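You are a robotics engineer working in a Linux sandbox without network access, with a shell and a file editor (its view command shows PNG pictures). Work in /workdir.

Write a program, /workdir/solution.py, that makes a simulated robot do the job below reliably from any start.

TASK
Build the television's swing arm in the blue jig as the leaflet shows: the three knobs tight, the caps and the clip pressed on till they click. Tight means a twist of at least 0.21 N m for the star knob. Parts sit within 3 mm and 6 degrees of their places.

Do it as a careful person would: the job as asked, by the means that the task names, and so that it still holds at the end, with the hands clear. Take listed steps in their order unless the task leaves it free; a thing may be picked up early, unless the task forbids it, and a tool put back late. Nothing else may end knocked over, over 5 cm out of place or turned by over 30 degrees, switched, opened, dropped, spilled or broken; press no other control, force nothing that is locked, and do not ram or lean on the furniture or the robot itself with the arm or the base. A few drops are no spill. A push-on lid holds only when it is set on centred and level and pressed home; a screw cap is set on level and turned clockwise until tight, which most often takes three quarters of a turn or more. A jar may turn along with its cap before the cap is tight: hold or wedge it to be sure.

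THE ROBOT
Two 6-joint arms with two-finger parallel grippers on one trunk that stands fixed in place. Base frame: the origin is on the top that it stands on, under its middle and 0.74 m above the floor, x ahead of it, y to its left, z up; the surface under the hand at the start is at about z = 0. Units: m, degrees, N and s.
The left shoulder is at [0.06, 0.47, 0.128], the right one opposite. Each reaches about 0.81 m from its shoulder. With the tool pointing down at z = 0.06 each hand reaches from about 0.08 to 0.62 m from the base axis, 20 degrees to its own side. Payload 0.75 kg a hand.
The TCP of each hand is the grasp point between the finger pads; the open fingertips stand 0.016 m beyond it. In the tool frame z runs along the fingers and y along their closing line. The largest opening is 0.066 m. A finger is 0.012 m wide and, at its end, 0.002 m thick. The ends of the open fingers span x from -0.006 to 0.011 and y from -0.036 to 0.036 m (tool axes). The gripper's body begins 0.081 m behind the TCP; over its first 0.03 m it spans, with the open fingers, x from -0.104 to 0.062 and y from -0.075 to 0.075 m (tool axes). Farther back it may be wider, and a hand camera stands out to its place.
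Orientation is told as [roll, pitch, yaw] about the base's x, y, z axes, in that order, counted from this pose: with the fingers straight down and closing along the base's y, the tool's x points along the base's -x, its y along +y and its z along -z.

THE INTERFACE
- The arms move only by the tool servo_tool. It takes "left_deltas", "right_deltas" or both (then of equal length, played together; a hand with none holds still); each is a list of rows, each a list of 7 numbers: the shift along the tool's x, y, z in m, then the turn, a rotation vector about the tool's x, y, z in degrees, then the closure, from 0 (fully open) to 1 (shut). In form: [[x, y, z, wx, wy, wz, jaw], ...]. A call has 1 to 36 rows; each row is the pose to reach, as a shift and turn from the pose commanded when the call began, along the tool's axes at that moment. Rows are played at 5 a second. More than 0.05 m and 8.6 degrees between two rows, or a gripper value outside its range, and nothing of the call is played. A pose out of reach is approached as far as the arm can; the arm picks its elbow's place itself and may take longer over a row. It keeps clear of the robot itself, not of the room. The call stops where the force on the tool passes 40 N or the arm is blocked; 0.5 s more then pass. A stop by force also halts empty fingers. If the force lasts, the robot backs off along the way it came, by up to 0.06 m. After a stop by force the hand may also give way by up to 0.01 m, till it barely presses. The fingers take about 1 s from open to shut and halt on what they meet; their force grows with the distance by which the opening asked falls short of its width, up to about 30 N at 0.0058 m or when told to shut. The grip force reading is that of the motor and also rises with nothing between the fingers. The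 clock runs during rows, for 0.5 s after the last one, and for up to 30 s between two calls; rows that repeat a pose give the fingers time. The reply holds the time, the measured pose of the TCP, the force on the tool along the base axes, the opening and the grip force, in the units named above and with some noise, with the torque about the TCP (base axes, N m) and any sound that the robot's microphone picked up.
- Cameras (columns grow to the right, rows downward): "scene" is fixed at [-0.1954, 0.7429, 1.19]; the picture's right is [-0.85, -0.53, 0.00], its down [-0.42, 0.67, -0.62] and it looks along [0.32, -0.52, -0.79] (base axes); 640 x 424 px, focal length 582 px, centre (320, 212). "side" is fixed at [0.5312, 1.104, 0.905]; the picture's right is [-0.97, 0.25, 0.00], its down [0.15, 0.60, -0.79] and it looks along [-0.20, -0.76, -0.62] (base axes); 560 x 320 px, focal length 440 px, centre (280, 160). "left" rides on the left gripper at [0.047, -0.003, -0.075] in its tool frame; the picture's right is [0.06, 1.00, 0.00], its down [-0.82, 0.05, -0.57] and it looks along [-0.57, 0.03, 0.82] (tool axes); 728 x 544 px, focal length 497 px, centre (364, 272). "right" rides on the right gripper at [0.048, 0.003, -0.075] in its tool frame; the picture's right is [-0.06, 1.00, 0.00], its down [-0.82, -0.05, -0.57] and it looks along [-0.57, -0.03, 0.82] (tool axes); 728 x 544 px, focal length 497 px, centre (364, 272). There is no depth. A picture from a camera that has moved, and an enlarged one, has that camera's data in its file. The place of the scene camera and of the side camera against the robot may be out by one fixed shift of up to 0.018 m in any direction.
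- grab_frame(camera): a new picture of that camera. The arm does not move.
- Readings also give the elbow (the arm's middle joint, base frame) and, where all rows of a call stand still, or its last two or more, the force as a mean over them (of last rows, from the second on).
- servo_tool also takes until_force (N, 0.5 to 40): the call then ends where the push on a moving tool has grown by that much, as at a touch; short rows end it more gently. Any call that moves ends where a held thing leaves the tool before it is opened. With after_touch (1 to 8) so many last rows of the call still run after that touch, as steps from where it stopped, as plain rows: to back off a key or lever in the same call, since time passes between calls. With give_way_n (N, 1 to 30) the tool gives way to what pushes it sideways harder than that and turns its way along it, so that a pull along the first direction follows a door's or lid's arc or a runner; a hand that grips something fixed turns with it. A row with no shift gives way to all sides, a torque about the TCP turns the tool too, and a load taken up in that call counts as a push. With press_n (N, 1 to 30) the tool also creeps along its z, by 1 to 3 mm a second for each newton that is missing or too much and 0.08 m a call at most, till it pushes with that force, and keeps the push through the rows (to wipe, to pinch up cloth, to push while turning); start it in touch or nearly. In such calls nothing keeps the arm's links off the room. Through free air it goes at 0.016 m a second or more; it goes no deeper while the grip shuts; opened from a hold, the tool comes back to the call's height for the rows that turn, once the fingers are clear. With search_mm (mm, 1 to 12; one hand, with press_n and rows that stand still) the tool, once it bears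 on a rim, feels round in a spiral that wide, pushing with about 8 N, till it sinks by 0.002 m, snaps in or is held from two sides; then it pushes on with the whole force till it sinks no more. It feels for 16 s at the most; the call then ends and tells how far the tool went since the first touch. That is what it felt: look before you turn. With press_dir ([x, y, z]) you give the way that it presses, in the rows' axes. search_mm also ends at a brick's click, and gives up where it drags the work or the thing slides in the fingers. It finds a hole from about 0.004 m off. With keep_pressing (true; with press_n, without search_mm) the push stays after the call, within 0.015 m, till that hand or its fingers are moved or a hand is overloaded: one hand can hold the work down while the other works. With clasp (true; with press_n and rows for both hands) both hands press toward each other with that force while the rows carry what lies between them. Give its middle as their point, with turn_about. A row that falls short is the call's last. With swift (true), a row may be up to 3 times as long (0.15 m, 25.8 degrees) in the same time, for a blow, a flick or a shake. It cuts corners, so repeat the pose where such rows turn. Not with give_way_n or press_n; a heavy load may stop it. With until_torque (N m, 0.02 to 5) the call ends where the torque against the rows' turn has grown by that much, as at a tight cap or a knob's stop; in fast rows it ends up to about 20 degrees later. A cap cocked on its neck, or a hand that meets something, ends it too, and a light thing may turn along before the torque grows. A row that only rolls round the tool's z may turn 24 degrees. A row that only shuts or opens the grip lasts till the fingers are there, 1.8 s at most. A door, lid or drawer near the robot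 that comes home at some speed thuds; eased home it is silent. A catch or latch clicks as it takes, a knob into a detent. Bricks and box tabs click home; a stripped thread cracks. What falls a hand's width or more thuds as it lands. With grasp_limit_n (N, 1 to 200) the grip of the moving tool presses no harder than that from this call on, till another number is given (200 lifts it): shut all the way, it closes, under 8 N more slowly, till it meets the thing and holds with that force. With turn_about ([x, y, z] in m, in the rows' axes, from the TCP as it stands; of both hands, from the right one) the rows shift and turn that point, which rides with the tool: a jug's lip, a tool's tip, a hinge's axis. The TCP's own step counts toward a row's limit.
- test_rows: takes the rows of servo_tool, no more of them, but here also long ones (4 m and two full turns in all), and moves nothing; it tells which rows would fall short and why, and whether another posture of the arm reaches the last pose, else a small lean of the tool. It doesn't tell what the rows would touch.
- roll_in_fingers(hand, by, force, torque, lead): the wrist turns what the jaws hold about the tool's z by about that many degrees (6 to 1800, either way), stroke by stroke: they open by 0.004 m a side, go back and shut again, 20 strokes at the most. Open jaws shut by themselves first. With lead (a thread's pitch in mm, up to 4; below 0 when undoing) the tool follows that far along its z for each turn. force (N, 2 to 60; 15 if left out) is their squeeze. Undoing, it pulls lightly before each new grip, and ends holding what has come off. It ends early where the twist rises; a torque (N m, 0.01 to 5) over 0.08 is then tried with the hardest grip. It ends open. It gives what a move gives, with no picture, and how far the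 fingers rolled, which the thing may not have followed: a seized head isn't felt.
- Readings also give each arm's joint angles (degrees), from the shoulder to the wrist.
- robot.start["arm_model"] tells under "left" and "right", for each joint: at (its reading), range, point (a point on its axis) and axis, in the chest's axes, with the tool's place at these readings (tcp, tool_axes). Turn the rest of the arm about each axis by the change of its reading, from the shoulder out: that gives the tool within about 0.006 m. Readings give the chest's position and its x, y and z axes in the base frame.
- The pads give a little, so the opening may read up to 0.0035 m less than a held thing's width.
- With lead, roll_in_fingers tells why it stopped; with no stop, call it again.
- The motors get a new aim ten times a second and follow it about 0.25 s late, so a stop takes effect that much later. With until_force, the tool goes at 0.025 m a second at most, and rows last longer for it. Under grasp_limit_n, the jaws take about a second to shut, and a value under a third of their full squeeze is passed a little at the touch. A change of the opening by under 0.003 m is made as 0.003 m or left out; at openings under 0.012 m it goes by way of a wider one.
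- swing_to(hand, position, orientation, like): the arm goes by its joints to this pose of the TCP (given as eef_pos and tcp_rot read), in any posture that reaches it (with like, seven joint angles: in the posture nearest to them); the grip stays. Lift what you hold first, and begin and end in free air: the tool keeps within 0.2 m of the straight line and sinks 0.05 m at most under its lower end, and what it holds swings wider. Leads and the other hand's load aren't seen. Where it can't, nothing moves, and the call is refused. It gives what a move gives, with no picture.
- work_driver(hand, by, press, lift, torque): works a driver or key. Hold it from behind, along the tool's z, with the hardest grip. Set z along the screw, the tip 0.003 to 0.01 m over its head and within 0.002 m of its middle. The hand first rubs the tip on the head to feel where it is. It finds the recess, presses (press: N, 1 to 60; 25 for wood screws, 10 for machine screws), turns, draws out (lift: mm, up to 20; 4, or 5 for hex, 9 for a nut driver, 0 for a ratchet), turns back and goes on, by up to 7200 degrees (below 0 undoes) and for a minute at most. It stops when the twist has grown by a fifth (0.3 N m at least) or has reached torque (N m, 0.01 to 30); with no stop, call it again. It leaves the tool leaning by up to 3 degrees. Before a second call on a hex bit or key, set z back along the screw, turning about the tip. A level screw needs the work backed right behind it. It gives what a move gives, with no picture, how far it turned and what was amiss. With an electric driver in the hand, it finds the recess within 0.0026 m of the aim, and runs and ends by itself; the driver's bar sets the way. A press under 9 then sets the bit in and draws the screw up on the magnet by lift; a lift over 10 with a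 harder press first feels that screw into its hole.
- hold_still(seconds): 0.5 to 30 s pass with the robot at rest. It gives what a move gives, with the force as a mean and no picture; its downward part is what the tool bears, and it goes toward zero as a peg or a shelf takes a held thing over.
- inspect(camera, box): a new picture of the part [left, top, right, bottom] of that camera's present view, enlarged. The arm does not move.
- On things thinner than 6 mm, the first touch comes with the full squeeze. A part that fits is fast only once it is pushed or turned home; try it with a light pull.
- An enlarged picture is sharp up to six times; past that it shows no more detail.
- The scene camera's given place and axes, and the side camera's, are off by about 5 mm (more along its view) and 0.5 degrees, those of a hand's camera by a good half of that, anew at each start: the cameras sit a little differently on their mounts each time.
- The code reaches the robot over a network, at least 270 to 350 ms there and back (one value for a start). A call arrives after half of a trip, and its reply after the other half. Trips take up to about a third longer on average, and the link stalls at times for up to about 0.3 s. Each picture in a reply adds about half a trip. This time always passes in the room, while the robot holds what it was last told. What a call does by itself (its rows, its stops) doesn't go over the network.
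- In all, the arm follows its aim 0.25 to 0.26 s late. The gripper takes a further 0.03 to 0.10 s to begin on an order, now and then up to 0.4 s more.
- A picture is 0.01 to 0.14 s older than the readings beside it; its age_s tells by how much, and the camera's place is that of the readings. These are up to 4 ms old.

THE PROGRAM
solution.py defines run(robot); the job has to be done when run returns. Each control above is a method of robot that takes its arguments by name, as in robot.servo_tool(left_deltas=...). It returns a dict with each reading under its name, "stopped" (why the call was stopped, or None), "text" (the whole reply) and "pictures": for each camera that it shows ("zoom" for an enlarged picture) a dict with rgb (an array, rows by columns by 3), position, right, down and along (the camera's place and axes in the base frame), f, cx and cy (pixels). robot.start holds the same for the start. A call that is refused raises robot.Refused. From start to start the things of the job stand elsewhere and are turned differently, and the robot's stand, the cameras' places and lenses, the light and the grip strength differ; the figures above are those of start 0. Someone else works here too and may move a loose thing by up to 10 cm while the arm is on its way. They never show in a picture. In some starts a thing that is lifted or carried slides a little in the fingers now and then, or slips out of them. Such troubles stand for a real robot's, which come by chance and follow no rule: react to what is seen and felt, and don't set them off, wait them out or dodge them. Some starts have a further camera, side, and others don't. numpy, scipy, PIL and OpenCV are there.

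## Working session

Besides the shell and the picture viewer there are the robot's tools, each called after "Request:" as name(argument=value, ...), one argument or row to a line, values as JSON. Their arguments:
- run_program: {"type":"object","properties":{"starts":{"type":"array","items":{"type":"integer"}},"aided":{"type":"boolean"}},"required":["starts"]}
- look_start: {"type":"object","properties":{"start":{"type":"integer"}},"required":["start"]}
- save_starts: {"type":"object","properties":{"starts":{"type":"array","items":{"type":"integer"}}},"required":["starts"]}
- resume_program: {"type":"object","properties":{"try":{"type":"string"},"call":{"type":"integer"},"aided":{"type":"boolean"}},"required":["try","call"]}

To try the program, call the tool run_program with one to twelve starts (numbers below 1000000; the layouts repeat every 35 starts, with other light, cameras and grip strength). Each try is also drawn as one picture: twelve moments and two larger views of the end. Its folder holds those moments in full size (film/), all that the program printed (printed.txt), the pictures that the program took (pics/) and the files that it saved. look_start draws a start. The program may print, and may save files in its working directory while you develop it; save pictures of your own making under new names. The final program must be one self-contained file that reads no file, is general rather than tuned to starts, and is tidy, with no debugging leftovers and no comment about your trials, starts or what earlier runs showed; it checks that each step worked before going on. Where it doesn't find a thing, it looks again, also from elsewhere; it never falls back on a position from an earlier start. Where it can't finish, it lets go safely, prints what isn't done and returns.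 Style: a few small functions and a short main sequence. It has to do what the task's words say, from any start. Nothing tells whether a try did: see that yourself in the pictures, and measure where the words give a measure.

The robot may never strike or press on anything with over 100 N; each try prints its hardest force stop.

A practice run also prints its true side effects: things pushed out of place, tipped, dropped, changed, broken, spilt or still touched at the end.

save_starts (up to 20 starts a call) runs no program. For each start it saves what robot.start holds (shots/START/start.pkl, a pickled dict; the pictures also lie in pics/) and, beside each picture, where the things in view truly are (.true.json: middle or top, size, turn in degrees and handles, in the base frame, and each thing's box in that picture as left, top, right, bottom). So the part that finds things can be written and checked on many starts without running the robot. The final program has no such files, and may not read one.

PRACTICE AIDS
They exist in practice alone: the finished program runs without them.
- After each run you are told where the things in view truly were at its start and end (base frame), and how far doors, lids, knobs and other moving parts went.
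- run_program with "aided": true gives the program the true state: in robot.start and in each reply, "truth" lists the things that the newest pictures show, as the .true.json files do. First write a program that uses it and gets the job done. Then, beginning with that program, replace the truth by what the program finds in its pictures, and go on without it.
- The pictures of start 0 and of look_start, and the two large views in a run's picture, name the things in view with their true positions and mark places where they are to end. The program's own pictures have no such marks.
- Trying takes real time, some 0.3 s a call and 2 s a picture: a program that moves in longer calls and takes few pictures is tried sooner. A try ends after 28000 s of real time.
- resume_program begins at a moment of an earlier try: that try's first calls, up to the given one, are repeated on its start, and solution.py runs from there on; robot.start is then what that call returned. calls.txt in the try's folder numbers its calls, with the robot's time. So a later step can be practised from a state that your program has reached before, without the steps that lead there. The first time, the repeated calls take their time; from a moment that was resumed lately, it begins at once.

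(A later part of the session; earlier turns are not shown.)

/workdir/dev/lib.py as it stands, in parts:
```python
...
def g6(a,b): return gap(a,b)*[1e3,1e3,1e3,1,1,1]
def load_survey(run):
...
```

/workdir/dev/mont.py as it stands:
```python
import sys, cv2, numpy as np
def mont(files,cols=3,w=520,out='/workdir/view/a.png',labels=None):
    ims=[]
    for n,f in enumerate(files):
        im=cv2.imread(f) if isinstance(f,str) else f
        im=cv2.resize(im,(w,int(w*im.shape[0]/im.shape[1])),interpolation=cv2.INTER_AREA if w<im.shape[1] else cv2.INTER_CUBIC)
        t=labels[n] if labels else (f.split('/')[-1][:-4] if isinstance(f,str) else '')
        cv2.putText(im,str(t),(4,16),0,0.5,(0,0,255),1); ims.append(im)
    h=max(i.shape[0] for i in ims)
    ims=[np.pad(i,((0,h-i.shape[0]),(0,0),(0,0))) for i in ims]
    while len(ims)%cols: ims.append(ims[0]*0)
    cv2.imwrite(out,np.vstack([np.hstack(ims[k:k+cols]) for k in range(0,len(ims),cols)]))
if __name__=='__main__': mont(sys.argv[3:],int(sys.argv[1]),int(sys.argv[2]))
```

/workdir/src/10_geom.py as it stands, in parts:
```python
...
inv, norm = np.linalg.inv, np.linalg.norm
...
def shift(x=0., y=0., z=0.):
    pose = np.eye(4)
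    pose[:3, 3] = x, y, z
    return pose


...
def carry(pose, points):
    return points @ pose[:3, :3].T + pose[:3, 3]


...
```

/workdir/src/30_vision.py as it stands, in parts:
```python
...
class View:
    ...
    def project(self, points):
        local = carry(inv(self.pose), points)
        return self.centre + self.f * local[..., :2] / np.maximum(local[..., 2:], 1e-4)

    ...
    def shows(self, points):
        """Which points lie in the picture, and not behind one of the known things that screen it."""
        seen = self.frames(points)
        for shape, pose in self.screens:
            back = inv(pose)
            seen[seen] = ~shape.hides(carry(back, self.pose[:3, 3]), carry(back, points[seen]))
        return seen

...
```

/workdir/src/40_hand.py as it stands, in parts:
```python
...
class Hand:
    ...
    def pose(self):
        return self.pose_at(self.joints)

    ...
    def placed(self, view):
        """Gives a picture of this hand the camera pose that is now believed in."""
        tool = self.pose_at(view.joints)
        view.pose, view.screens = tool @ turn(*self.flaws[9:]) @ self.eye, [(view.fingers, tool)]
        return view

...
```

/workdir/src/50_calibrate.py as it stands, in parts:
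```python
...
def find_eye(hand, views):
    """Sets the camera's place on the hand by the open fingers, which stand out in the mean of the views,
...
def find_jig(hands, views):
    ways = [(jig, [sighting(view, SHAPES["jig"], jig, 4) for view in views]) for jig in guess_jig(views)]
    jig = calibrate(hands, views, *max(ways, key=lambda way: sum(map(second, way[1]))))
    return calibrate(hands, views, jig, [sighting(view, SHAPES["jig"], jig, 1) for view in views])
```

Request:
run_program(
  starts=[0,3,5,8,11,12,14,21,22,24,25,33],
  aided=true,
)

```text
start 0: the program ran to its end; ended at 106 s after 56 calls; force stops 0; side effects: none; picture: runs/011_start0/film.png
truly, at the start (base frame, m): nylon washer middle [0.25, -0.27, 0.02], turned 62.0 degrees; flanged bush middle [0.343, -0.49, 0.012], turned 7.0 degrees; long arm middle [0.586, 0.289, 0.035], turned 99.0 degrees; steel washer middle [0.307, -0.3, 0.02], turned 62.0 degrees; nylon washer middle [0.22, -0.326, 0.02], turned 62.0 degrees; flanged bush middle [0.458, -0.178, 0.012], turned 41.0 degrees; short arm middle [0.215, 0.295, 0.035], turned 178.0 degrees; steel washer middle [0.276, -0.357, 0.02], turned 62.0 degrees; nylon washer middle [0.19, -0.383, 0.02], turned 62.0 degrees; flanged bush middle [0.438, -0.411, 0.012], turned -56.0 degrees; swivel head middle [0.203, 0.452, 0.02], turned 8.0 degrees; steel washer middle [0.246, -0.413, 0.02], turned 62.0 degrees; television plate middle [0.348, 0.418, 0.013], turned -131.0 degrees; star knob middle [0.645, -0.355, 0.009], turned 171.0 degrees; star knob middle [0.459, -0.24, 0.009], turned -14.0 degrees; star knob middle [0.425, -0.493, 0.009], turned -52.0 degrees
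truly, at the end (base frame, m): nylon washer middle [0.25, -0.27, 0.02], turned 62.0 degrees; flanged bush middle [0.343, -0.49, 0.012], turned 7.0 degrees; long arm middle [0.586, 0.289, 0.035], turned 99.0 degrees; steel washer middle [0.307, -0.3, 0.02], turned 62.0 degrees; nylon washer middle [0.22, -0.326, 0.02], turned 62.0 degrees; flanged bush middle [0.458, -0.178, 0.012], turned 41.0 degrees; short arm middle [0.215, 0.295, 0.035], turned 178.0 degrees; steel washer middle [0.276, -0.357, 0.02], turned 62.0 degrees; nylon washer middle [0.19, -0.383, 0.02], turned 62.0 degrees; flanged bush middle [0.438, -0.411, 0.012], turned -56.0 degrees; swivel head middle [0.203, 0.452, 0.02], turned 8.0 degrees; steel washer middle [0.246, -0.413, 0.02], turned 62.0 degrees; television plate middle [0.348, 0.418, 0.013], turned -131.0 degrees; star knob middle [0.645, -0.355, 0.009], turned 171.0 degrees; star knob middle [0.459, -0.24, 0.009], turned -14.0 degrees; star knob middle [0.425, -0.493, 0.009], turned -52.0 degrees

start 3: the program ran to its end; ended at 105 s after 56 calls; force stops 0; side effects: none; picture: runs/011_start3/film.png
truly, at the start (base frame, m): nylon washer middle [0.255, -0.441, 0.02], turned 74.0 degrees; flanged bush middle [0.427, -0.522, 0.012], turned 40.0 degrees; long arm middle [0.144, 0.049, 0.035], turned -144.0 degrees; steel washer middle [0.317, -0.458, 0.02], turned 74.0 degrees; nylon washer middle [0.237, -0.502, 0.02], turned 74.0 degrees; flanged bush middle [0.465, -0.45, 0.012], turned 78.0 degrees; short arm middle [0.106, 0.242, 0.035], turned 77.0 degrees; steel washer middle [0.299, -0.52, 0.02], turned 74.0 degrees; nylon washer middle [0.22, -0.564, 0.02], turned 74.0 degrees; flanged bush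 middle [0.535, -0.541, 0.012], turned -115.0 degrees; swivel head middle [0.255, 0.27, 0.02], turned 75.0 degrees; steel washer middle [0.282, -0.581, 0.02], turned 74.0 degrees; television plate middle [0.553, 0.167, 0.017], turned 105.0 degrees; star knob middle [0.214, -0.243, 0.009], turned 88.0 degrees; star knob middle [0.436, -0.207, 0.009], turned 148.0 degrees; star knob middle [0.478, -0.374, 0.009], turned 167.0 degrees
truly, at the end (base frame, m): nylon washer middle [0.255, -0.441, 0.02], turned 74.0 degrees; flanged bush middle [0.427, -0.522, 0.012], turned 40.0 degrees; long arm middle [0.144, 0.049, 0.035], turned -144.0 degrees; steel washer middle [0.317, -0.458, 0.02], turned 74.0 degrees; nylon washer middle [0.237, -0.502, 0.02], turned 74.0 degrees; flanged bush middle [0.465, -0.45, 0.012], turned 78.0 degrees; short arm middle [0.106, 0.242, 0.035], turned 77.0 degrees; steel washer middle [0.299, -0.52, 0.02], turned 74.0 degrees; nylon washer middle [0.22, -0.564, 0.02], turned 74.0 degrees; flanged bush middle [0.535, -0.541, 0.012], turned -115.0 degrees; swivel head middle [0.255, 0.27, 0.02], turned 75.0 degrees; steel washer middle [0.282, -0.581, 0.02], turned 74.0 degrees; television plate middle [0.553, 0.167, 0.017], turned 105.0 degrees; star knob middle [0.214, -0.243, 0.009], turned 88.0 degrees; star knob middle [0.436, -0.207, 0.009], turned 148.0 degrees; star knob middle [0.478, -0.374, 0.009], turned 167.0 degrees

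start 5: the program ran to its end; ended at 107 s after 56 calls; force stops 0; side effects: none; picture: runs/011_start5/film.png
truly, at the start (base frame, m): nylon washer middle [0.26, -0.385, 0.02], turned 83.0 degrees; flanged bush middle [0.075, -0.333, 0.012], turned 27.0 degrees; long arm middle [0.365, 0.189, 0.035], turned -2.0 degrees; steel washer middle [0.324, -0.394, 0.02], turned 83.0 degrees; nylon washer middle [0.252, -0.449, 0.02], turned 83.0 degrees; flanged bush middle [0.178, -0.299, 0.012], turned 164.0 degrees; short arm middle [0.057, 0.26, 0.035], turned 70.0 degrees; steel washer middle [0.316, -0.457, 0.02], turned 83.0 degrees; nylon washer middle [0.244, -0.512, 0.02], turned 83.0 degrees; flanged bush middle [0.154, -0.111, 0.012], turned 174.0 degrees; swivel head middle [0.267, 0.294, 0.02], turned 140.0 degrees; steel washer middle [0.307, -0.521, 0.02], turned 83.0 degrees; television plate middle [0.25, 0.394, 0.011], turned -77.0 degrees; star knob middle [0.414, -0.205, 0.009], turned -149.0 degrees; star knob middle [0.406, -0.052, 0.009], turned 80.0 degrees; star knob middle [0.414, -0.412, 0.009], turned 165.0 degrees
truly, at the end (base frame, m): nylon washer middle [0.26, -0.385, 0.02], turned 83.0 degrees; flanged bush middle [0.075, -0.333, 0.012], turned 27.0 degrees; long arm middle [0.365, 0.189, 0.035], turned -2.0 degrees; steel washer middle [0.324, -0.394, 0.02], turned 83.0 degrees; nylon washer middle [0.252, -0.449, 0.02], turned 83.0 degrees; flanged bush middle [0.178, -0.299, 0.012], turned 164.0 degrees; short arm middle [0.057, 0.26, 0.035], turned 70.0 degrees; steel washer middle [0.316, -0.457, 0.02], turned 83.0 degrees; nylon washer middle [0.244, -0.512, 0.02], turned 83.0 degrees; flanged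 bush middle [0.154, -0.111, 0.012], turned 174.0 degrees; swivel head middle [0.267, 0.294, 0.02], turned 140.0 degrees; steel washer middle [0.307, -0.521, 0.02], turned 83.0 degrees; television plate middle [0.25, 0.394, 0.011], turned -77.0 degrees; star knob middle [0.414, -0.205, 0.009], turned -149.0 degrees; star knob middle [0.406, -0.052, 0.009], turned 80.0 degrees; star knob middle [0.414, -0.412, 0.009], turned 165.0 degrees

start 8: the program ran to its end; ended at 104 s after 56 calls; force stops 0; side effects: none; picture: runs/011_start8/film.png
truly, at the start (base frame, m): nylon washer middle [0.268, -0.211, 0.02], turned 95.0 degrees; flanged bush middle [0.092, -0.349, 0.012], turned -174.0 degrees; long arm middle [0.31, 0.459, 0.035], turned -178.0 degrees; steel washer middle [0.332, -0.205, 0.02], turned 95.0 degrees; nylon washer middle [0.274, -0.275, 0.02], turned 95.0 degrees; flanged bush middle [0.372, -0.429, 0.012], turned -110.0 degrees; short arm middle [0.199, 0.343, 0.035], turned -4.0 degrees; steel washer middle [0.338, -0.269, 0.02], turned 95.0 degrees; nylon washer middle [0.28, -0.338, 0.02], turned 95.0 degrees; flanged bush middle [0.442, -0.136, 0.012], turned 96.0 degrees; swivel head middle [0.334, 0.556, 0.02], turned 85.0 degrees; steel washer middle [0.344, -0.332, 0.02], turned 95.0 degrees; television plate middle [0.586, 0.481, 0.015], turned -178.0 degrees; star knob middle [0.642, -0.297, 0.009], turned 23.0 degrees; star knob middle [0.468, -0.224, 0.009], turned -116.0 degrees; star knob middle [0.514, -0.111, 0.009], turned 147.0 degrees
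truly, at the end (base frame, m): nylon washer middle [0.268, -0.211, 0.02], turned 95.0 degrees; flanged bush middle [0.092, -0.349, 0.012], turned -174.0 degrees; long arm middle [0.31, 0.459, 0.035], turned -178.0 degrees; steel washer middle [0.332, -0.205, 0.02], turned 95.0 degrees; nylon washer middle [0.274, -0.275, 0.02], turned 95.0 degrees; flanged bush middle [0.372, -0.429, 0.012], turned -110.0 degrees; short arm middle [0.199, 0.343, 0.035], turned -4.0 degrees; steel washer middle [0.338, -0.269, 0.02], turned 95.0 degrees; nylon washer middle [0.28, -0.338, 0.02], turned 95.0 degrees; flanged bush middle [0.442, -0.136, 0.012], turned 96.0 degrees; swivel head middle [0.334, 0.556, 0.02], turned 85.0 degrees; steel washer middle [0.344, -0.332, 0.02], turned 95.0 degrees; television plate middle [0.586, 0.481, 0.015], turned -178.0 degrees; star knob middle [0.642, -0.297, 0.009], turned 23.0 degrees; star knob middle [0.468, -0.224, 0.009], turned -116.0 degrees; star knob middle [0.514, -0.111, 0.009], turned 147.0 degrees

start 11: the program ran to its end; ended at 108 s after 56 calls; force stops 0; side effects: none; picture: runs/011_start11/film.png
truly, at the start (base frame, m): nylon washer middle [0.306, -0.252, 0.02], turned 105.0 degrees; flanged bush middle [0.439, -0.083, 0.012], turned 126.0 degrees; long arm middle [0.445, 0.289, 0.035], turned 94.0 degrees; steel washer middle [0.368, -0.236, 0.02], turned 105.0 degrees; nylon washer middle [0.322, -0.314, 0.02], turned 105.0 degrees; flanged bush middle [0.509, -0.292, 0.012], turned -121.0 degrees; short arm middle [0.132, 0.21, 0.035], turned -88.0 degrees; steel washer middle [0.384, -0.298, 0.02], turned 105.0 degrees; nylon washer middle [0.339, -0.376, 0.02], turned 105.0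 degrees; flanged bush middle [0.587, -0.361, 0.012], turned 139.0 degrees; swivel head middle [0.258, 0.401, 0.02], turned -178.0 degrees; steel washer middle [0.401, -0.36, 0.02], turned 105.0 degrees; television plate middle [0.284, 0.468, 0.013], turned 164.0 degrees; star knob middle [0.591, -0.137, 0.009], turned -173.0 degrees; star knob middle [0.517, -0.073, 0.009], turned 171.0 degrees; star knob middle [0.18, -0.307, 0.009], turned 107.0 degrees
truly, at the end (base frame, m): nylon washer middle [0.306, -0.252, 0.02], turned 105.0 degrees; flanged bush middle [0.439, -0.083, 0.012], turned 126.0 degrees; long arm middle [0.445, 0.289, 0.035], turned 94.0 degrees; steel washer middle [0.368, -0.236, 0.02], turned 105.0 degrees; nylon washer middle [0.322, -0.314, 0.02], turned 105.0 degrees; flanged bush middle [0.509, -0.292, 0.012], turned -121.0 degrees; short arm middle [0.132, 0.21, 0.035], turned -88.0 degrees; steel washer middle [0.384, -0.298, 0.02], turned 105.0 degrees; nylon washer middle [0.339, -0.376, 0.02], turned 105.0 degrees; flanged bush middle [0.587, -0.361, 0.012], turned 139.0 degrees; swivel head middle [0.258, 0.401, 0.02], turned -178.0 degrees; steel washer middle [0.401, -0.36, 0.02], turned 105.0 degrees; television plate middle [0.284, 0.468, 0.013], turned 164.0 degrees; star knob middle [0.591, -0.137, 0.009], turned -173.0 degrees; star knob middle [0.517, -0.073, 0.009], turned 171.0 degrees; star knob middle [0.18, -0.307, 0.009], turned 107.0 degrees

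start 12: the program ran to its end; ended at 101 s after 56 calls; force stops 0; side effects: none; picture: runs/011_start12/film.png
truly, at the start (base frame, m): nylon washer middle [0.251, -0.441, 0.02], turned 86.0 degrees; flanged bush middle [0.448, -0.335, 0.012], turned -34.0 degrees; long arm middle [0.109, -0.217, 0.035], turned -93.0 degrees; steel washer middle [0.315, -0.446, 0.02], turned 86.0 degrees; nylon washer middle [0.246, -0.505, 0.02], turned 86.0 degrees; flanged bush middle [0.479, -0.441, 0.012], turned 45.0 degrees; short arm middle [0.429, 0.073, 0.035], turned -2.0 degrees; steel washer middle [0.31, -0.51, 0.02], turned 86.0 degrees; nylon washer middle [0.241, -0.568, 0.02], turned 86.0 degrees; flanged bush middle [0.426, -0.503, 0.012], turned 10.0 degrees; swivel head middle [0.104, 0.29, 0.02], turned 4.0 degrees; steel washer middle [0.305, -0.573, 0.02], turned 86.0 degrees; television plate middle [0.157, 0.147, 0.013], turned 4.0 degrees; star knob middle [0.402, -0.235, 0.009], turned 12.0 degrees; star knob middle [0.439, -0.578, 0.009], turned 22.0 degrees; star knob middle [0.405, -0.708, 0.009], turned -12.0 degrees
truly, at the end (base frame, m): nylon washer middle [0.251, -0.441, 0.02], turned 86.0 degrees; flanged bush middle [0.448, -0.335, 0.012], turned -34.0 degrees; long arm middle [0.109, -0.217, 0.035], turned -93.0 degrees; steel washer middle [0.315, -0.446, 0.02], turned 86.0 degrees; nylon washer middle [0.246, -0.505, 0.02], turned 86.0 degrees; flanged bush middle [0.479, -0.441, 0.012], turned 45.0 degrees; short arm middle [0.429, 0.073, 0.035], turned -2.0 degrees; steel washer middle [0.31, -0.51, 0.02], turned 86.0 degrees; nylon washer middle [0.241, -0.568, 0.02], turned 86.0 degrees; flanged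 bush middle [0.426, -0.503, 0.012], turned 10.0 degrees; swivel head middle [0.104, 0.29, 0.02], turned 4.0 degrees; steel washer middle [0.305, -0.573, 0.02], turned 86.0 degrees; television plate middle [0.157, 0.147, 0.013], turned 4.0 degrees; star knob middle [0.402, -0.235, 0.009], turned 12.0 degrees; star knob middle [0.439, -0.578, 0.009], turned 22.0 degrees; star knob middle [0.405, -0.708, 0.009], turned -12.0 degrees

start 14: the program crashed; ended at 81 s after 42 calls; force stops 3, the hardest at 40 N; side effects: none; picture: runs/011_start14/film.png
truly, at the start (base frame, m): nylon washer middle [0.167, -0.109, 0.02], turned 94.0 degrees; flanged bush middle [0.104, -0.286, 0.012], turned 140.0 degrees; long arm middle [0.324, 0.518, 0.035], turned -178.0 degrees; steel washer middle [0.231, -0.104, 0.02], turned 94.0 degrees; nylon washer middle [0.172, -0.172, 0.02], turned 94.0 degrees; flanged bush middle [0.465, -0.014, 0.012], turned -59.0 degrees; short arm middle [0.488, 0.319, 0.035], turned 113.0 degrees; steel washer middle [0.236, -0.168, 0.02], turned 94.0 degrees; nylon washer middle [0.176, -0.236, 0.02], turned 94.0 degrees; flanged bush middle [0.417, -0.16, 0.012], turned 99.0 degrees; swivel head middle [0.197, 0.677, 0.02], turned -24.0 degrees; steel washer middle [0.24, -0.232, 0.02], turned 94.0 degrees; television plate middle [0.409, 0.752, 0.011], turned 70.0 degrees; star knob middle [0.2, 0.011, 0.009], turned -73.0 degrees; star knob middle [0.357, -0.271, 0.009], turned -60.0 degrees; star knob middle [0.422, 0.159, 0.009], turned 98.0 degrees
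truly, at the end (base frame, m): nylon washer middle [0.167, -0.109, 0.02], turned 94.0 degrees; flanged bush middle [0.104, -0.286, 0.012], turned 140.0 degrees; long arm middle [0.324, 0.518, 0.035], turned -178.0 degrees; steel washer middle [0.231, -0.104, 0.02], turned 94.0 degrees; nylon washer middle [0.172, -0.172, 0.02], turned 94.0 degrees; flanged bush middle [0.465, -0.014, 0.012], turned -59.0 degrees; short arm middle [0.488, 0.319, 0.035], turned 113.0 degrees; steel washer middle [0.236, -0.168, 0.02], turned 94.0 degrees; nylon washer middle [0.176, -0.236, 0.02], turned 94.0 degrees; flanged bush middle [0.417, -0.16, 0.012], turned 99.0 degrees; swivel head middle [0.197, 0.677, 0.02], turned -24.0 degrees; steel washer middle [0.24, -0.232, 0.02], turned 94.0 degrees; television plate middle [0.409, 0.752, 0.011], turned 70.0 degrees; star knob middle [0.2, 0.011, 0.009], turned -73.0 degrees; star knob middle [0.357, -0.271, 0.009], turned -60.0 degrees; star knob middle [0.422, 0.159, 0.009], turned 98.0 degrees
Traceback (most recent call last):
  File "solution.py", line 697, in run
    vs=survey(h); h.follow(np.linspace(h.joints,h.joints_for(shift(.36,h.shoulder[1],.26)@DOWN),13)[1:],.7)
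  File "solution.py", line 617, in survey
    hand.swing(goal @ DOWN)
    ~~~~~~~~~~^^^^^^^^^^^^^
  File "solution.py", line 577, in swing
    raise Trouble(f"the {self.side} arm is held up")
<run_path>.Trouble: the right arm is held up

start 21: the program ran to its end; ended at 102 s after 57 calls; force stops 0; side effects: none; picture: runs/011_start21/film.png
truly, at the start (base frame, m): nylon washer middle [0.303, -0.27, 0.02], turned 91.0 degrees; flanged bush middle [0.395, -0.472, 0.012], turned 141.0 degrees; long arm middle [0.334, 0.223, 0.035], turned 11.0 degrees; steel washer middle [0.367, -0.268, 0.02], turned 91.0 degrees; nylon washer middle [0.304, -0.334, 0.02], turned 91.0 degrees; flanged bush middle [0.09, -0.065, 0.012], turned 144.0 degrees; short arm middle [0.307, 0.347, 0.035], turned 16.0 degrees; steel washer middle [0.368, -0.332, 0.02], turned 91.0 degrees; nylon washer middle [0.306, -0.398, 0.02], turned 91.0 degrees; flanged bush middle [0.188, -0.518, 0.012], turned -37.0 degrees; swivel head middle [0.209, 0.467, 0.02], turned -106.0 degrees; steel washer middle [0.37, -0.396, 0.02], turned 91.0 degrees; television plate middle [0.651, 0.266, 0.013], turned 161.0 degrees; star knob middle [0.678, -0.303, 0.009], turned 77.0 degrees; star knob middle [0.345, -0.572, 0.009], turned 156.0 degrees; star knob middle [0.633, -0.436, 0.009], turned 84.0 degrees
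truly, at the end (base frame, m): nylon washer middle [0.303, -0.27, 0.02], turned 91.0 degrees; flanged bush middle [0.395, -0.472, 0.012], turned 141.0 degrees; long arm middle [0.334, 0.223, 0.035], turned 11.0 degrees; steel washer middle [0.367, -0.268, 0.02], turned 91.0 degrees; nylon washer middle [0.304, -0.334, 0.02], turned 91.0 degrees; flanged bush middle [0.09, -0.065, 0.012], turned 144.0 degrees; short arm middle [0.307, 0.347, 0.035], turned 16.0 degrees; steel washer middle [0.368, -0.332, 0.02], turned 91.0 degrees; nylon washer middle [0.306, -0.398, 0.02], turned 91.0 degrees; flanged bush middle [0.188, -0.518, 0.012], turned -37.0 degrees; swivel head middle [0.209, 0.467, 0.02], turned -106.0 degrees; steel washer middle [0.37, -0.396, 0.02], turned 91.0 degrees; television plate middle [0.651, 0.266, 0.013], turned 161.0 degrees; star knob middle [0.678, -0.303, 0.009], turned 77.0 degrees; star knob middle [0.345, -0.572, 0.009], turned 156.0 degrees; star knob middle [0.633, -0.436, 0.009], turned 84.0 degrees

start 22: the program ran to its end; ended at 102 s after 56 calls; force stops 0; side effects: none; picture: runs/011_start22/film.png
truly, at the start (base frame, m): nylon washer middle [0.266, -0.337, 0.02], turned 87.0 degrees; flanged bush middle [0.424, -0.11, 0.012], turned -8.0 degrees; long arm middle [0.097, -0.018, 0.035], turned 105.0 degrees; steel washer middle [0.33, -0.34, 0.02], turned 87.0 degrees; nylon washer middle [0.263, -0.401, 0.02], turned 87.0 degrees; flanged bush middle [0.547, -0.374, 0.012], turned 14.0 degrees; short arm middle [0.211, 0.247, 0.035], turned 13.0 degrees; steel washer middle [0.327, -0.404, 0.02], turned 87.0 degrees; nylon washer middle [0.26, -0.465, 0.02], turned 87.0 degrees; flanged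 bush middle [0.32, -0.543, 0.012], turned -171.0 degrees; swivel head middle [0.061, 0.309, 0.02], turned 37.0 degrees; steel washer middle [0.324, -0.468, 0.02], turned 87.0 degrees; television plate middle [0.335, 0.235, 0.011], turned 133.0 degrees; star knob middle [0.419, -0.436, 0.009], turned 58.0 degrees; star knob middle [0.396, -0.266, 0.009], turned 82.0 degrees; star knob middle [0.049, -0.277, 0.009], turned 7.0 degrees
truly, at the end (base frame, m): nylon washer middle [0.266, -0.337, 0.02], turned 87.0 degrees; flanged bush middle [0.424, -0.11, 0.012], turned -8.0 degrees; long arm middle [0.097, -0.018, 0.035], turned 105.0 degrees; steel washer middle [0.33, -0.34, 0.02], turned 87.0 degrees; nylon washer middle [0.263, -0.401, 0.02], turned 87.0 degrees; flanged bush middle [0.547, -0.374, 0.012], turned 14.0 degrees; short arm middle [0.211, 0.247, 0.035], turned 13.0 degrees; steel washer middle [0.327, -0.404, 0.02], turned 87.0 degrees; nylon washer middle [0.26, -0.465, 0.02], turned 87.0 degrees; flanged bush middle [0.32, -0.543, 0.012], turned -171.0 degrees; swivel head middle [0.061, 0.309, 0.02], turned 37.0 degrees; steel washer middle [0.324, -0.468, 0.02], turned 87.0 degrees; television plate middle [0.335, 0.235, 0.011], turned 133.0 degrees; star knob middle [0.419, -0.436, 0.009], turned 58.0 degrees; star knob middle [0.396, -0.266, 0.009], turned 82.0 degrees; star knob middle [0.049, -0.277, 0.009], turned 7.0 degrees

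start 24: the program crashed; ended at 83 s after 42 calls; force stops 3, the hardest at 40 N; side effects: none; picture: runs/011_start24/film.png
truly, at the start (base frame, m): nylon washer middle [0.269, -0.135, 0.02], turned 85.0 degrees; flanged bush middle [0.089, 0.011, 0.012], turned 2.0 degrees; long arm middle [0.179, 0.611, 0.035], turned 68.0 degrees; steel washer middle [0.332, -0.14, 0.02], turned 85.0 degrees; nylon washer middle [0.264, -0.198, 0.02], turned 85.0 degrees; flanged bush middle [0.362, -0.371, 0.012], turned -47.0 degrees; short arm middle [0.1, 0.222, 0.035], turned 16.0 degrees; steel washer middle [0.327, -0.203, 0.02], turned 85.0 degrees; nylon washer middle [0.258, -0.262, 0.02], turned 85.0 degrees; flanged bush middle [0.168, 0.071, 0.012], turned -2.0 degrees; swivel head middle [0.443, 0.659, 0.02], turned 13.0 degrees; steel washer middle [0.322, -0.267, 0.02], turned 85.0 degrees; television plate middle [0.639, 0.55, 0.017], turned 160.0 degrees; star knob middle [0.393, -0.046, 0.009], turned -146.0 degrees; star knob middle [0.199, -0.051, 0.009], turned -78.0 degrees; star knob middle [0.271, -0.064, 0.009], turned -15.0 degrees
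truly, at the end (base frame, m): nylon washer middle [0.269, -0.135, 0.02], turned 85.0 degrees; flanged bush middle [0.089, 0.011, 0.012], turned 2.0 degrees; long arm middle [0.179, 0.611, 0.035], turned 68.0 degrees; steel washer middle [0.332, -0.14, 0.02], turned 85.0 degrees; nylon washer middle [0.264, -0.198, 0.02], turned 85.0 degrees; flanged bush middle [0.362, -0.371, 0.012], turned -47.0 degrees; short arm middle [0.1, 0.222, 0.035], turned 16.0 degrees; steel washer middle [0.327, -0.203, 0.02], turned 85.0 degrees; nylon washer middle [0.258, -0.262, 0.02], turned 85.0 degrees; flanged bush middle [0.168, 0.071, 0.012], turned -2.0 degrees; swivel head middle [0.443, 0.659, 0.02], turned 13.0 degrees; steel washer middle [0.322, -0.267, 0.02], turned 85.0 degrees; television plate middle [0.639, 0.55, 0.017], turned 160.0 degrees; star knob middle [0.393, -0.046, 0.009], turned -146.0 degrees; star knob middle [0.199, -0.051, 0.009], turned -78.0 degrees; star knob middle [0.271, -0.064, 0.009], turned -15.0 degrees
Traceback (most recent call last):
  File "solution.py", line 697, in run
    vs=survey(h); h.follow(np.linspace(h.joints,h.joints_for(shift(.36,h.shoulder[1],.26)@DOWN),13)[1:],.7)
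  File "solution.py", line 617, in survey
    hand.swing(goal @ DOWN)
    ~~~~~~~~~~^^^^^^^^^^^^^
  File "solution.py", line 577, in swing
    raise Trouble(f"the {self.side} arm is held up")
<run_path>.Trouble: the right arm is held up

start 25: the program crashed; ended at 79 s after 42 calls; force stops 3, the hardest at 40 N; side effects: none; picture: runs/011_start25/film.png
truly, at the start (base frame, m): nylon washer middle [0.361, -0.097, 0.02], turned 79.0 degrees; flanged bush middle [0.198, 0.107, 0.012], turned 71.0 degrees; long arm middle [0.387, 0.579, 0.035], turned -91.0 degrees; steel washer middle [0.424, -0.11, 0.02], turned 79.0 degrees; nylon washer middle [0.348, -0.16, 0.02], turned 79.0 degrees; flanged bush middle [0.265, -0.186, 0.012], turned -155.0 degrees; short arm middle [0.167, 0.31, 0.035], turned -139.0 degrees; steel washer middle [0.411, -0.172, 0.02], turned 79.0 degrees; nylon washer middle [0.336, -0.223, 0.02], turned 79.0 degrees; flanged bush middle [0.516, -0.22, 0.012], turned -122.0 degrees; swivel head middle [0.152, 0.596, 0.02], turned 175.0 degrees; steel washer middle [0.399, -0.235, 0.02], turned 79.0 degrees; television plate middle [0.575, 0.513, 0.013], turned 163.0 degrees; star knob middle [0.191, 0.007, 0.009], turned -22.0 degrees; star knob middle [0.115, -0.091, 0.009], turned -42.0 degrees; star knob middle [0.596, -0.088, 0.009], turned -19.0 degrees
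truly, at the end (base frame, m): nylon washer middle [0.361, -0.097, 0.02], turned 79.0 degrees; flanged bush middle [0.198, 0.107, 0.012], turned 71.0 degrees; long arm middle [0.387, 0.579, 0.035], turned -91.0 degrees; steel washer middle [0.424, -0.11, 0.02], turned 79.0 degrees; nylon washer middle [0.348, -0.16, 0.02], turned 79.0 degrees; flanged bush middle [0.265, -0.186, 0.012], turned -155.0 degrees; short arm middle [0.167, 0.31, 0.035], turned -139.0 degrees; steel washer middle [0.411, -0.172, 0.02], turned 79.0 degrees; nylon washer middle [0.336, -0.223, 0.02], turned 79.0 degrees; flanged bush middle [0.516, -0.22, 0.012], turned -122.0 degrees; swivel head middle [0.152, 0.596, 0.02], turned 175.0 degrees; steel washer middle [0.399, -0.235, 0.02], turned 79.0 degrees; television plate middle [0.575, 0.513, 0.013], turned 163.0 degrees; star knob middle [0.191, 0.007, 0.009], turned -22.0 degrees; star knob middle [0.115, -0.091, 0.009], turned -42.0 degrees; star knob middle [0.596, -0.088, 0.009], turned -19.0 degrees
Traceback (most recent call last):
  File "solution.py", line 697, in run
    vs=survey(h); h.follow(np.linspace(h.joints,h.joints_for(shift(.36,h.shoulder[1],.26)@DOWN),13)[1:],.7)
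  File "solution.py", line 617, in survey
    hand.swing(goal @ DOWN)
    ~~~~~~~~~~^^^^^^^^^^^^^
  File "solution.py", line 577, in swing
    raise Trouble(f"the {self.side} arm is held up")
<run_path>.Trouble: the right arm is held up

start 33: the program crashed; ended at 83 s after 42 calls; force stops 3, the hardest at 40 N; side effects: none; picture: runs/011_start33/film.png
truly, at the start (base frame, m): nylon washer middle [0.249, -0.145, 0.02], turned 98.0 degrees; flanged bush middle [0.172, 0.06, 0.012], turned 161.0 degrees; long arm middle [0.34, 0.642, 0.035], turned -79.0 degrees; steel washer middle [0.312, -0.136, 0.02], turned 98.0 degrees; nylon washer middle [0.258, -0.209, 0.02], turned 98.0 degrees; flanged bush middle [0.194, -0.017, 0.012], turned -23.0 degrees; short arm middle [0.275, 0.456, 0.035], turned -158.0 degrees; steel washer middle [0.321, -0.2, 0.02], turned 98.0 degrees; nylon washer middle [0.267, -0.272, 0.02], turned 98.0 degrees; flanged bush middle [0.403, -0.042, 0.012], turned -12.0 degrees; swivel head middle [0.457, 0.381, 0.02], turned 80.0 degrees; steel washer middle [0.33, -0.263, 0.02], turned 98.0 degrees; television plate middle [0.16, 0.615, 0.013], turned -30.0 degrees; star knob middle [0.428, -0.231, 0.009], turned 38.0 degrees; star knob middle [0.445, -0.103, 0.009], turned -140.0 degrees; star knob middle [0.627, -0.203, 0.009], turned -55.0 degrees
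truly, at the end (base frame, m): nylon washer middle [0.249, -0.145, 0.02], turned 98.0 degrees; flanged bush middle [0.172, 0.06, 0.012], turned 161.0 degrees; long arm middle [0.34, 0.642, 0.035], turned -79.0 degrees; steel washer middle [0.312, -0.136, 0.02], turned 98.0 degrees; nylon washer middle [0.258, -0.209, 0.02], turned 98.0 degrees; flanged bush middle [0.194, -0.017, 0.012], turned -23.0 degrees; short arm middle [0.275, 0.456, 0.035], turned -158.0 degrees; steel washer middle [0.321, -0.2, 0.02], turned 98.0 degrees; nylon washer middle [0.267, -0.272, 0.02], turned 98.0 degrees; flanged bush middle [0.403, -0.042, 0.012], turned -12.0 degrees; swivel head middle [0.457, 0.381, 0.02], turned 80.0 degrees; steel washer middle [0.33, -0.263, 0.02], turned 98.0 degrees; television plate middle [0.16, 0.615, 0.013], turned -30.0 degrees; star knob middle [0.428, -0.231, 0.009], turned 38.0 degrees; star knob middle [0.445, -0.103, 0.009], turned -140.0 degrees; star knob middle [0.627, -0.203, 0.009], turned -55.0 degrees
Traceback (most recent call last):
  File "solution.py", line 697, in run
    vs=survey(h); h.follow(np.linspace(h.joints,h.joints_for(shift(.36,h.shoulder[1],.26)@DOWN),13)[1:],.7)
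  File "solution.py", line 617, in survey
    hand.swing(goal @ DOWN)
    ~~~~~~~~~~^^^^^^^^^^^^^
  File "solution.py", line 577, in swing
    raise Trouble(f"the {self.side} arm is held up")
<run_path>.Trouble: the right arm is held up
```

```bash
cd /workdir && tail -14 runs/011_start14/calls.txt | tr '\n' ';'; ls runs/011_start14/film runs/011_start14/pics | tr '\n' ' '; python3 dev/mont.py 3 520 $(for k in 14 24 33; do ls runs/011_start$k/film/* | sed -n 12p; done) $(for k in 14 24 33; do ls runs/011_start$k/pics/*right*.png | tail -4 | head -1; done)
```

```text
29 52.5 s grab_frame;30 57.8 s servo_tool;31 58.9 s servo_tool;32 61.1 s servo_tool;33 61.5 s grab_frame;34 64.8 s servo_tool;35 65.1 s grab_frame;36 67.8 s servo_tool;37 68.1 s grab_frame;38 72.0 s servo_tool;39 72.4 s grab_frame;40 76.7 s servo_tool;41 78.7 s servo_tool;42 80.9 s servo_tool;runs/011_start14/film: 00_0s.png 01_9s.png 02_16s.png 03_23s.png 04_30s.png 05_38s.png 06_52s.png 07_58s.png 08_65s.png 09_72s.png 10_79s.png 11_81s.png  runs/011_start14/pics: 000_left.json 000_left.png 000_right.json 000_right.png 000_scene.json 000_scene.png 000_side.json 000_side.png 001_left.json 001_left.png 002_right.json 002_right.png 008_left.json 008_left.png 011_left.json 011_left.png 013_left.json 013_left.png 016_left.json 016_left.png 018_left.json 018_left.png 021_left.json 021_left.png 023_left.json 023_left.png 026_left.json 026_left.png 028_left.json 028_left.png 031_left.json 031_left.png 033_left.json 033_left.png 036_left.json 036_left.png 041_right.json 041_right.png 044_right.json 044_right.png 046_right.json 046_right.png 049_right.json 049_right.png 
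```

View /workdir/view/a.png

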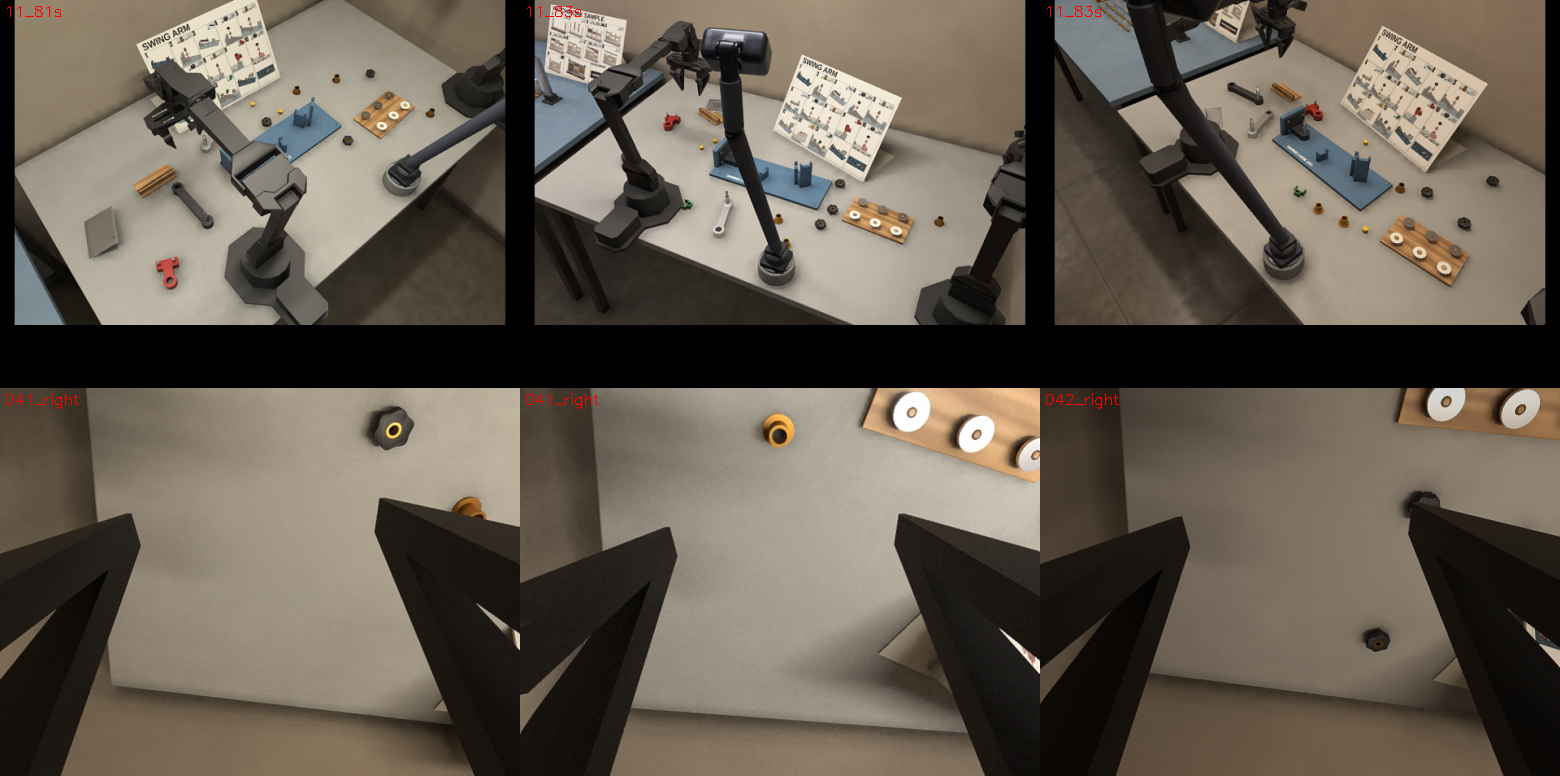

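```bash
cd /workdir/dev && cat >> lib.py <<'E'
def calibrated(run):
    hands,V,truth=load_survey(run); views=sum(V.values(),[])
    for h in hands: find_eye(h,V[h]); [h.placed(v) for v in V[h]]
    return hands,views,find_jig(hands,views),truth
def mosaic(views,frame=np.eye(4),xr=(-.15,.85),yr=(-1,1),res=.003):
    G=np.mgrid[xr[1]:xr[0]:-res,yr[1]:yr[0]:-res,0:1].transpose(1,2,3,0)[:,:,0]; G=carry(frame,G); im=np.zeros(G.shape,np.uint8); best=np.full(G.shape[:2],9.)
    for v in views:
        d=norm(G-v.pose[:3,3],axis=2); ok=d<best; ok[ok]=v.shows(G[ok]); c,r=v.project(G[ok]).round().astype(int).T; im[ok]=v.rgb[r,c,::-1]; best[ok]=d[ok]
    return im
RUNS=['011_start%d'%k for k in(0,3,5,8,11,12,21,22)]+['010_start16','010_start26']
E
cat > v7.py <<'E'
from lib import *
ims=[]
for run in RUNS[:8]:
    hands,views,jig,truth=calibrated(run); print(run,g6(np.eye(4),jig)[[0,1,5]],[h.flaws[:6].round(1) for h in hands])
    im=mosaic(views,shift(*jig[:3,3]),(-.5,.5),(-1,.8))
    for k in range(0,601,100): im[::6,min(k,599)]=(0,0,255)
    for k in range(0,301,100): im[k,::6]=(0,0,255)
    ims.append(im)
mont(ims,2,600,labels=RUNS)
E
python3 v7.py
```

```text
011_start0 [337.5197 103.6467 -89.8748] [array([-0.1,  0.1,  0.4,  0.7, -1.8, -0.8]), array([-0.6,  0. ,  0.2,  2.5, -1.7,  1.3])]
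011_start3 [338.1929   7.2147 -90.1581] [array([ 0.6, -0.2, -0.2, -2.4, -2.3,  2. ]), array([ 0. ,  0.1,  0.1, -0.8, -1.3,  0.3])]
011_start5 [287.3397  53.4467 -89.8063] [array([-0.2,  0.3, -0.1,  0.9, -3.1, -2.7]), array([-0.4, -0.1, -0. ,  2.1,  1.4, -1.1])]
011_start8 [338.3587 205.8109 -89.9895] [array([-0.4,  0.1,  0.2,  1.2,  0.3, -2.4]), array([ 0.5,  0.1,  0. , -2.1, -2.1,  0.7])]
011_start11 [336.9585 204.1057 -89.9662] [array([-1.2, -0. ,  0.4,  4. ,  0.7, -0.9]), array([ 0.5,  0.9, -0.5, -2.7, -4.8,  1.6])]
011_start12 [287.843  -43.5749 -90.0347] [array([ 0.4, -0.2,  0.1, -1.9,  0.2, -0.1]), array([-0.1,  0. , -0.2,  0.3,  0.6,  2.4])]
011_start21 [337.8335 101.2022 -89.6817] [array([ 0.1,  0.1,  0.5,  0.5, -0.9,  1.4]), array([-1.5, -0.3, -0.2,  6.3, -0.3,  3.7])]
011_start22 [288.2244  55.0421 -89.9977] [array([-0.7,  0.1,  0. ,  2.3,  0.1, -2.6]), array([ 0.6,  0. ,  0.1, -1.9,  0.8,  0.3])]
```

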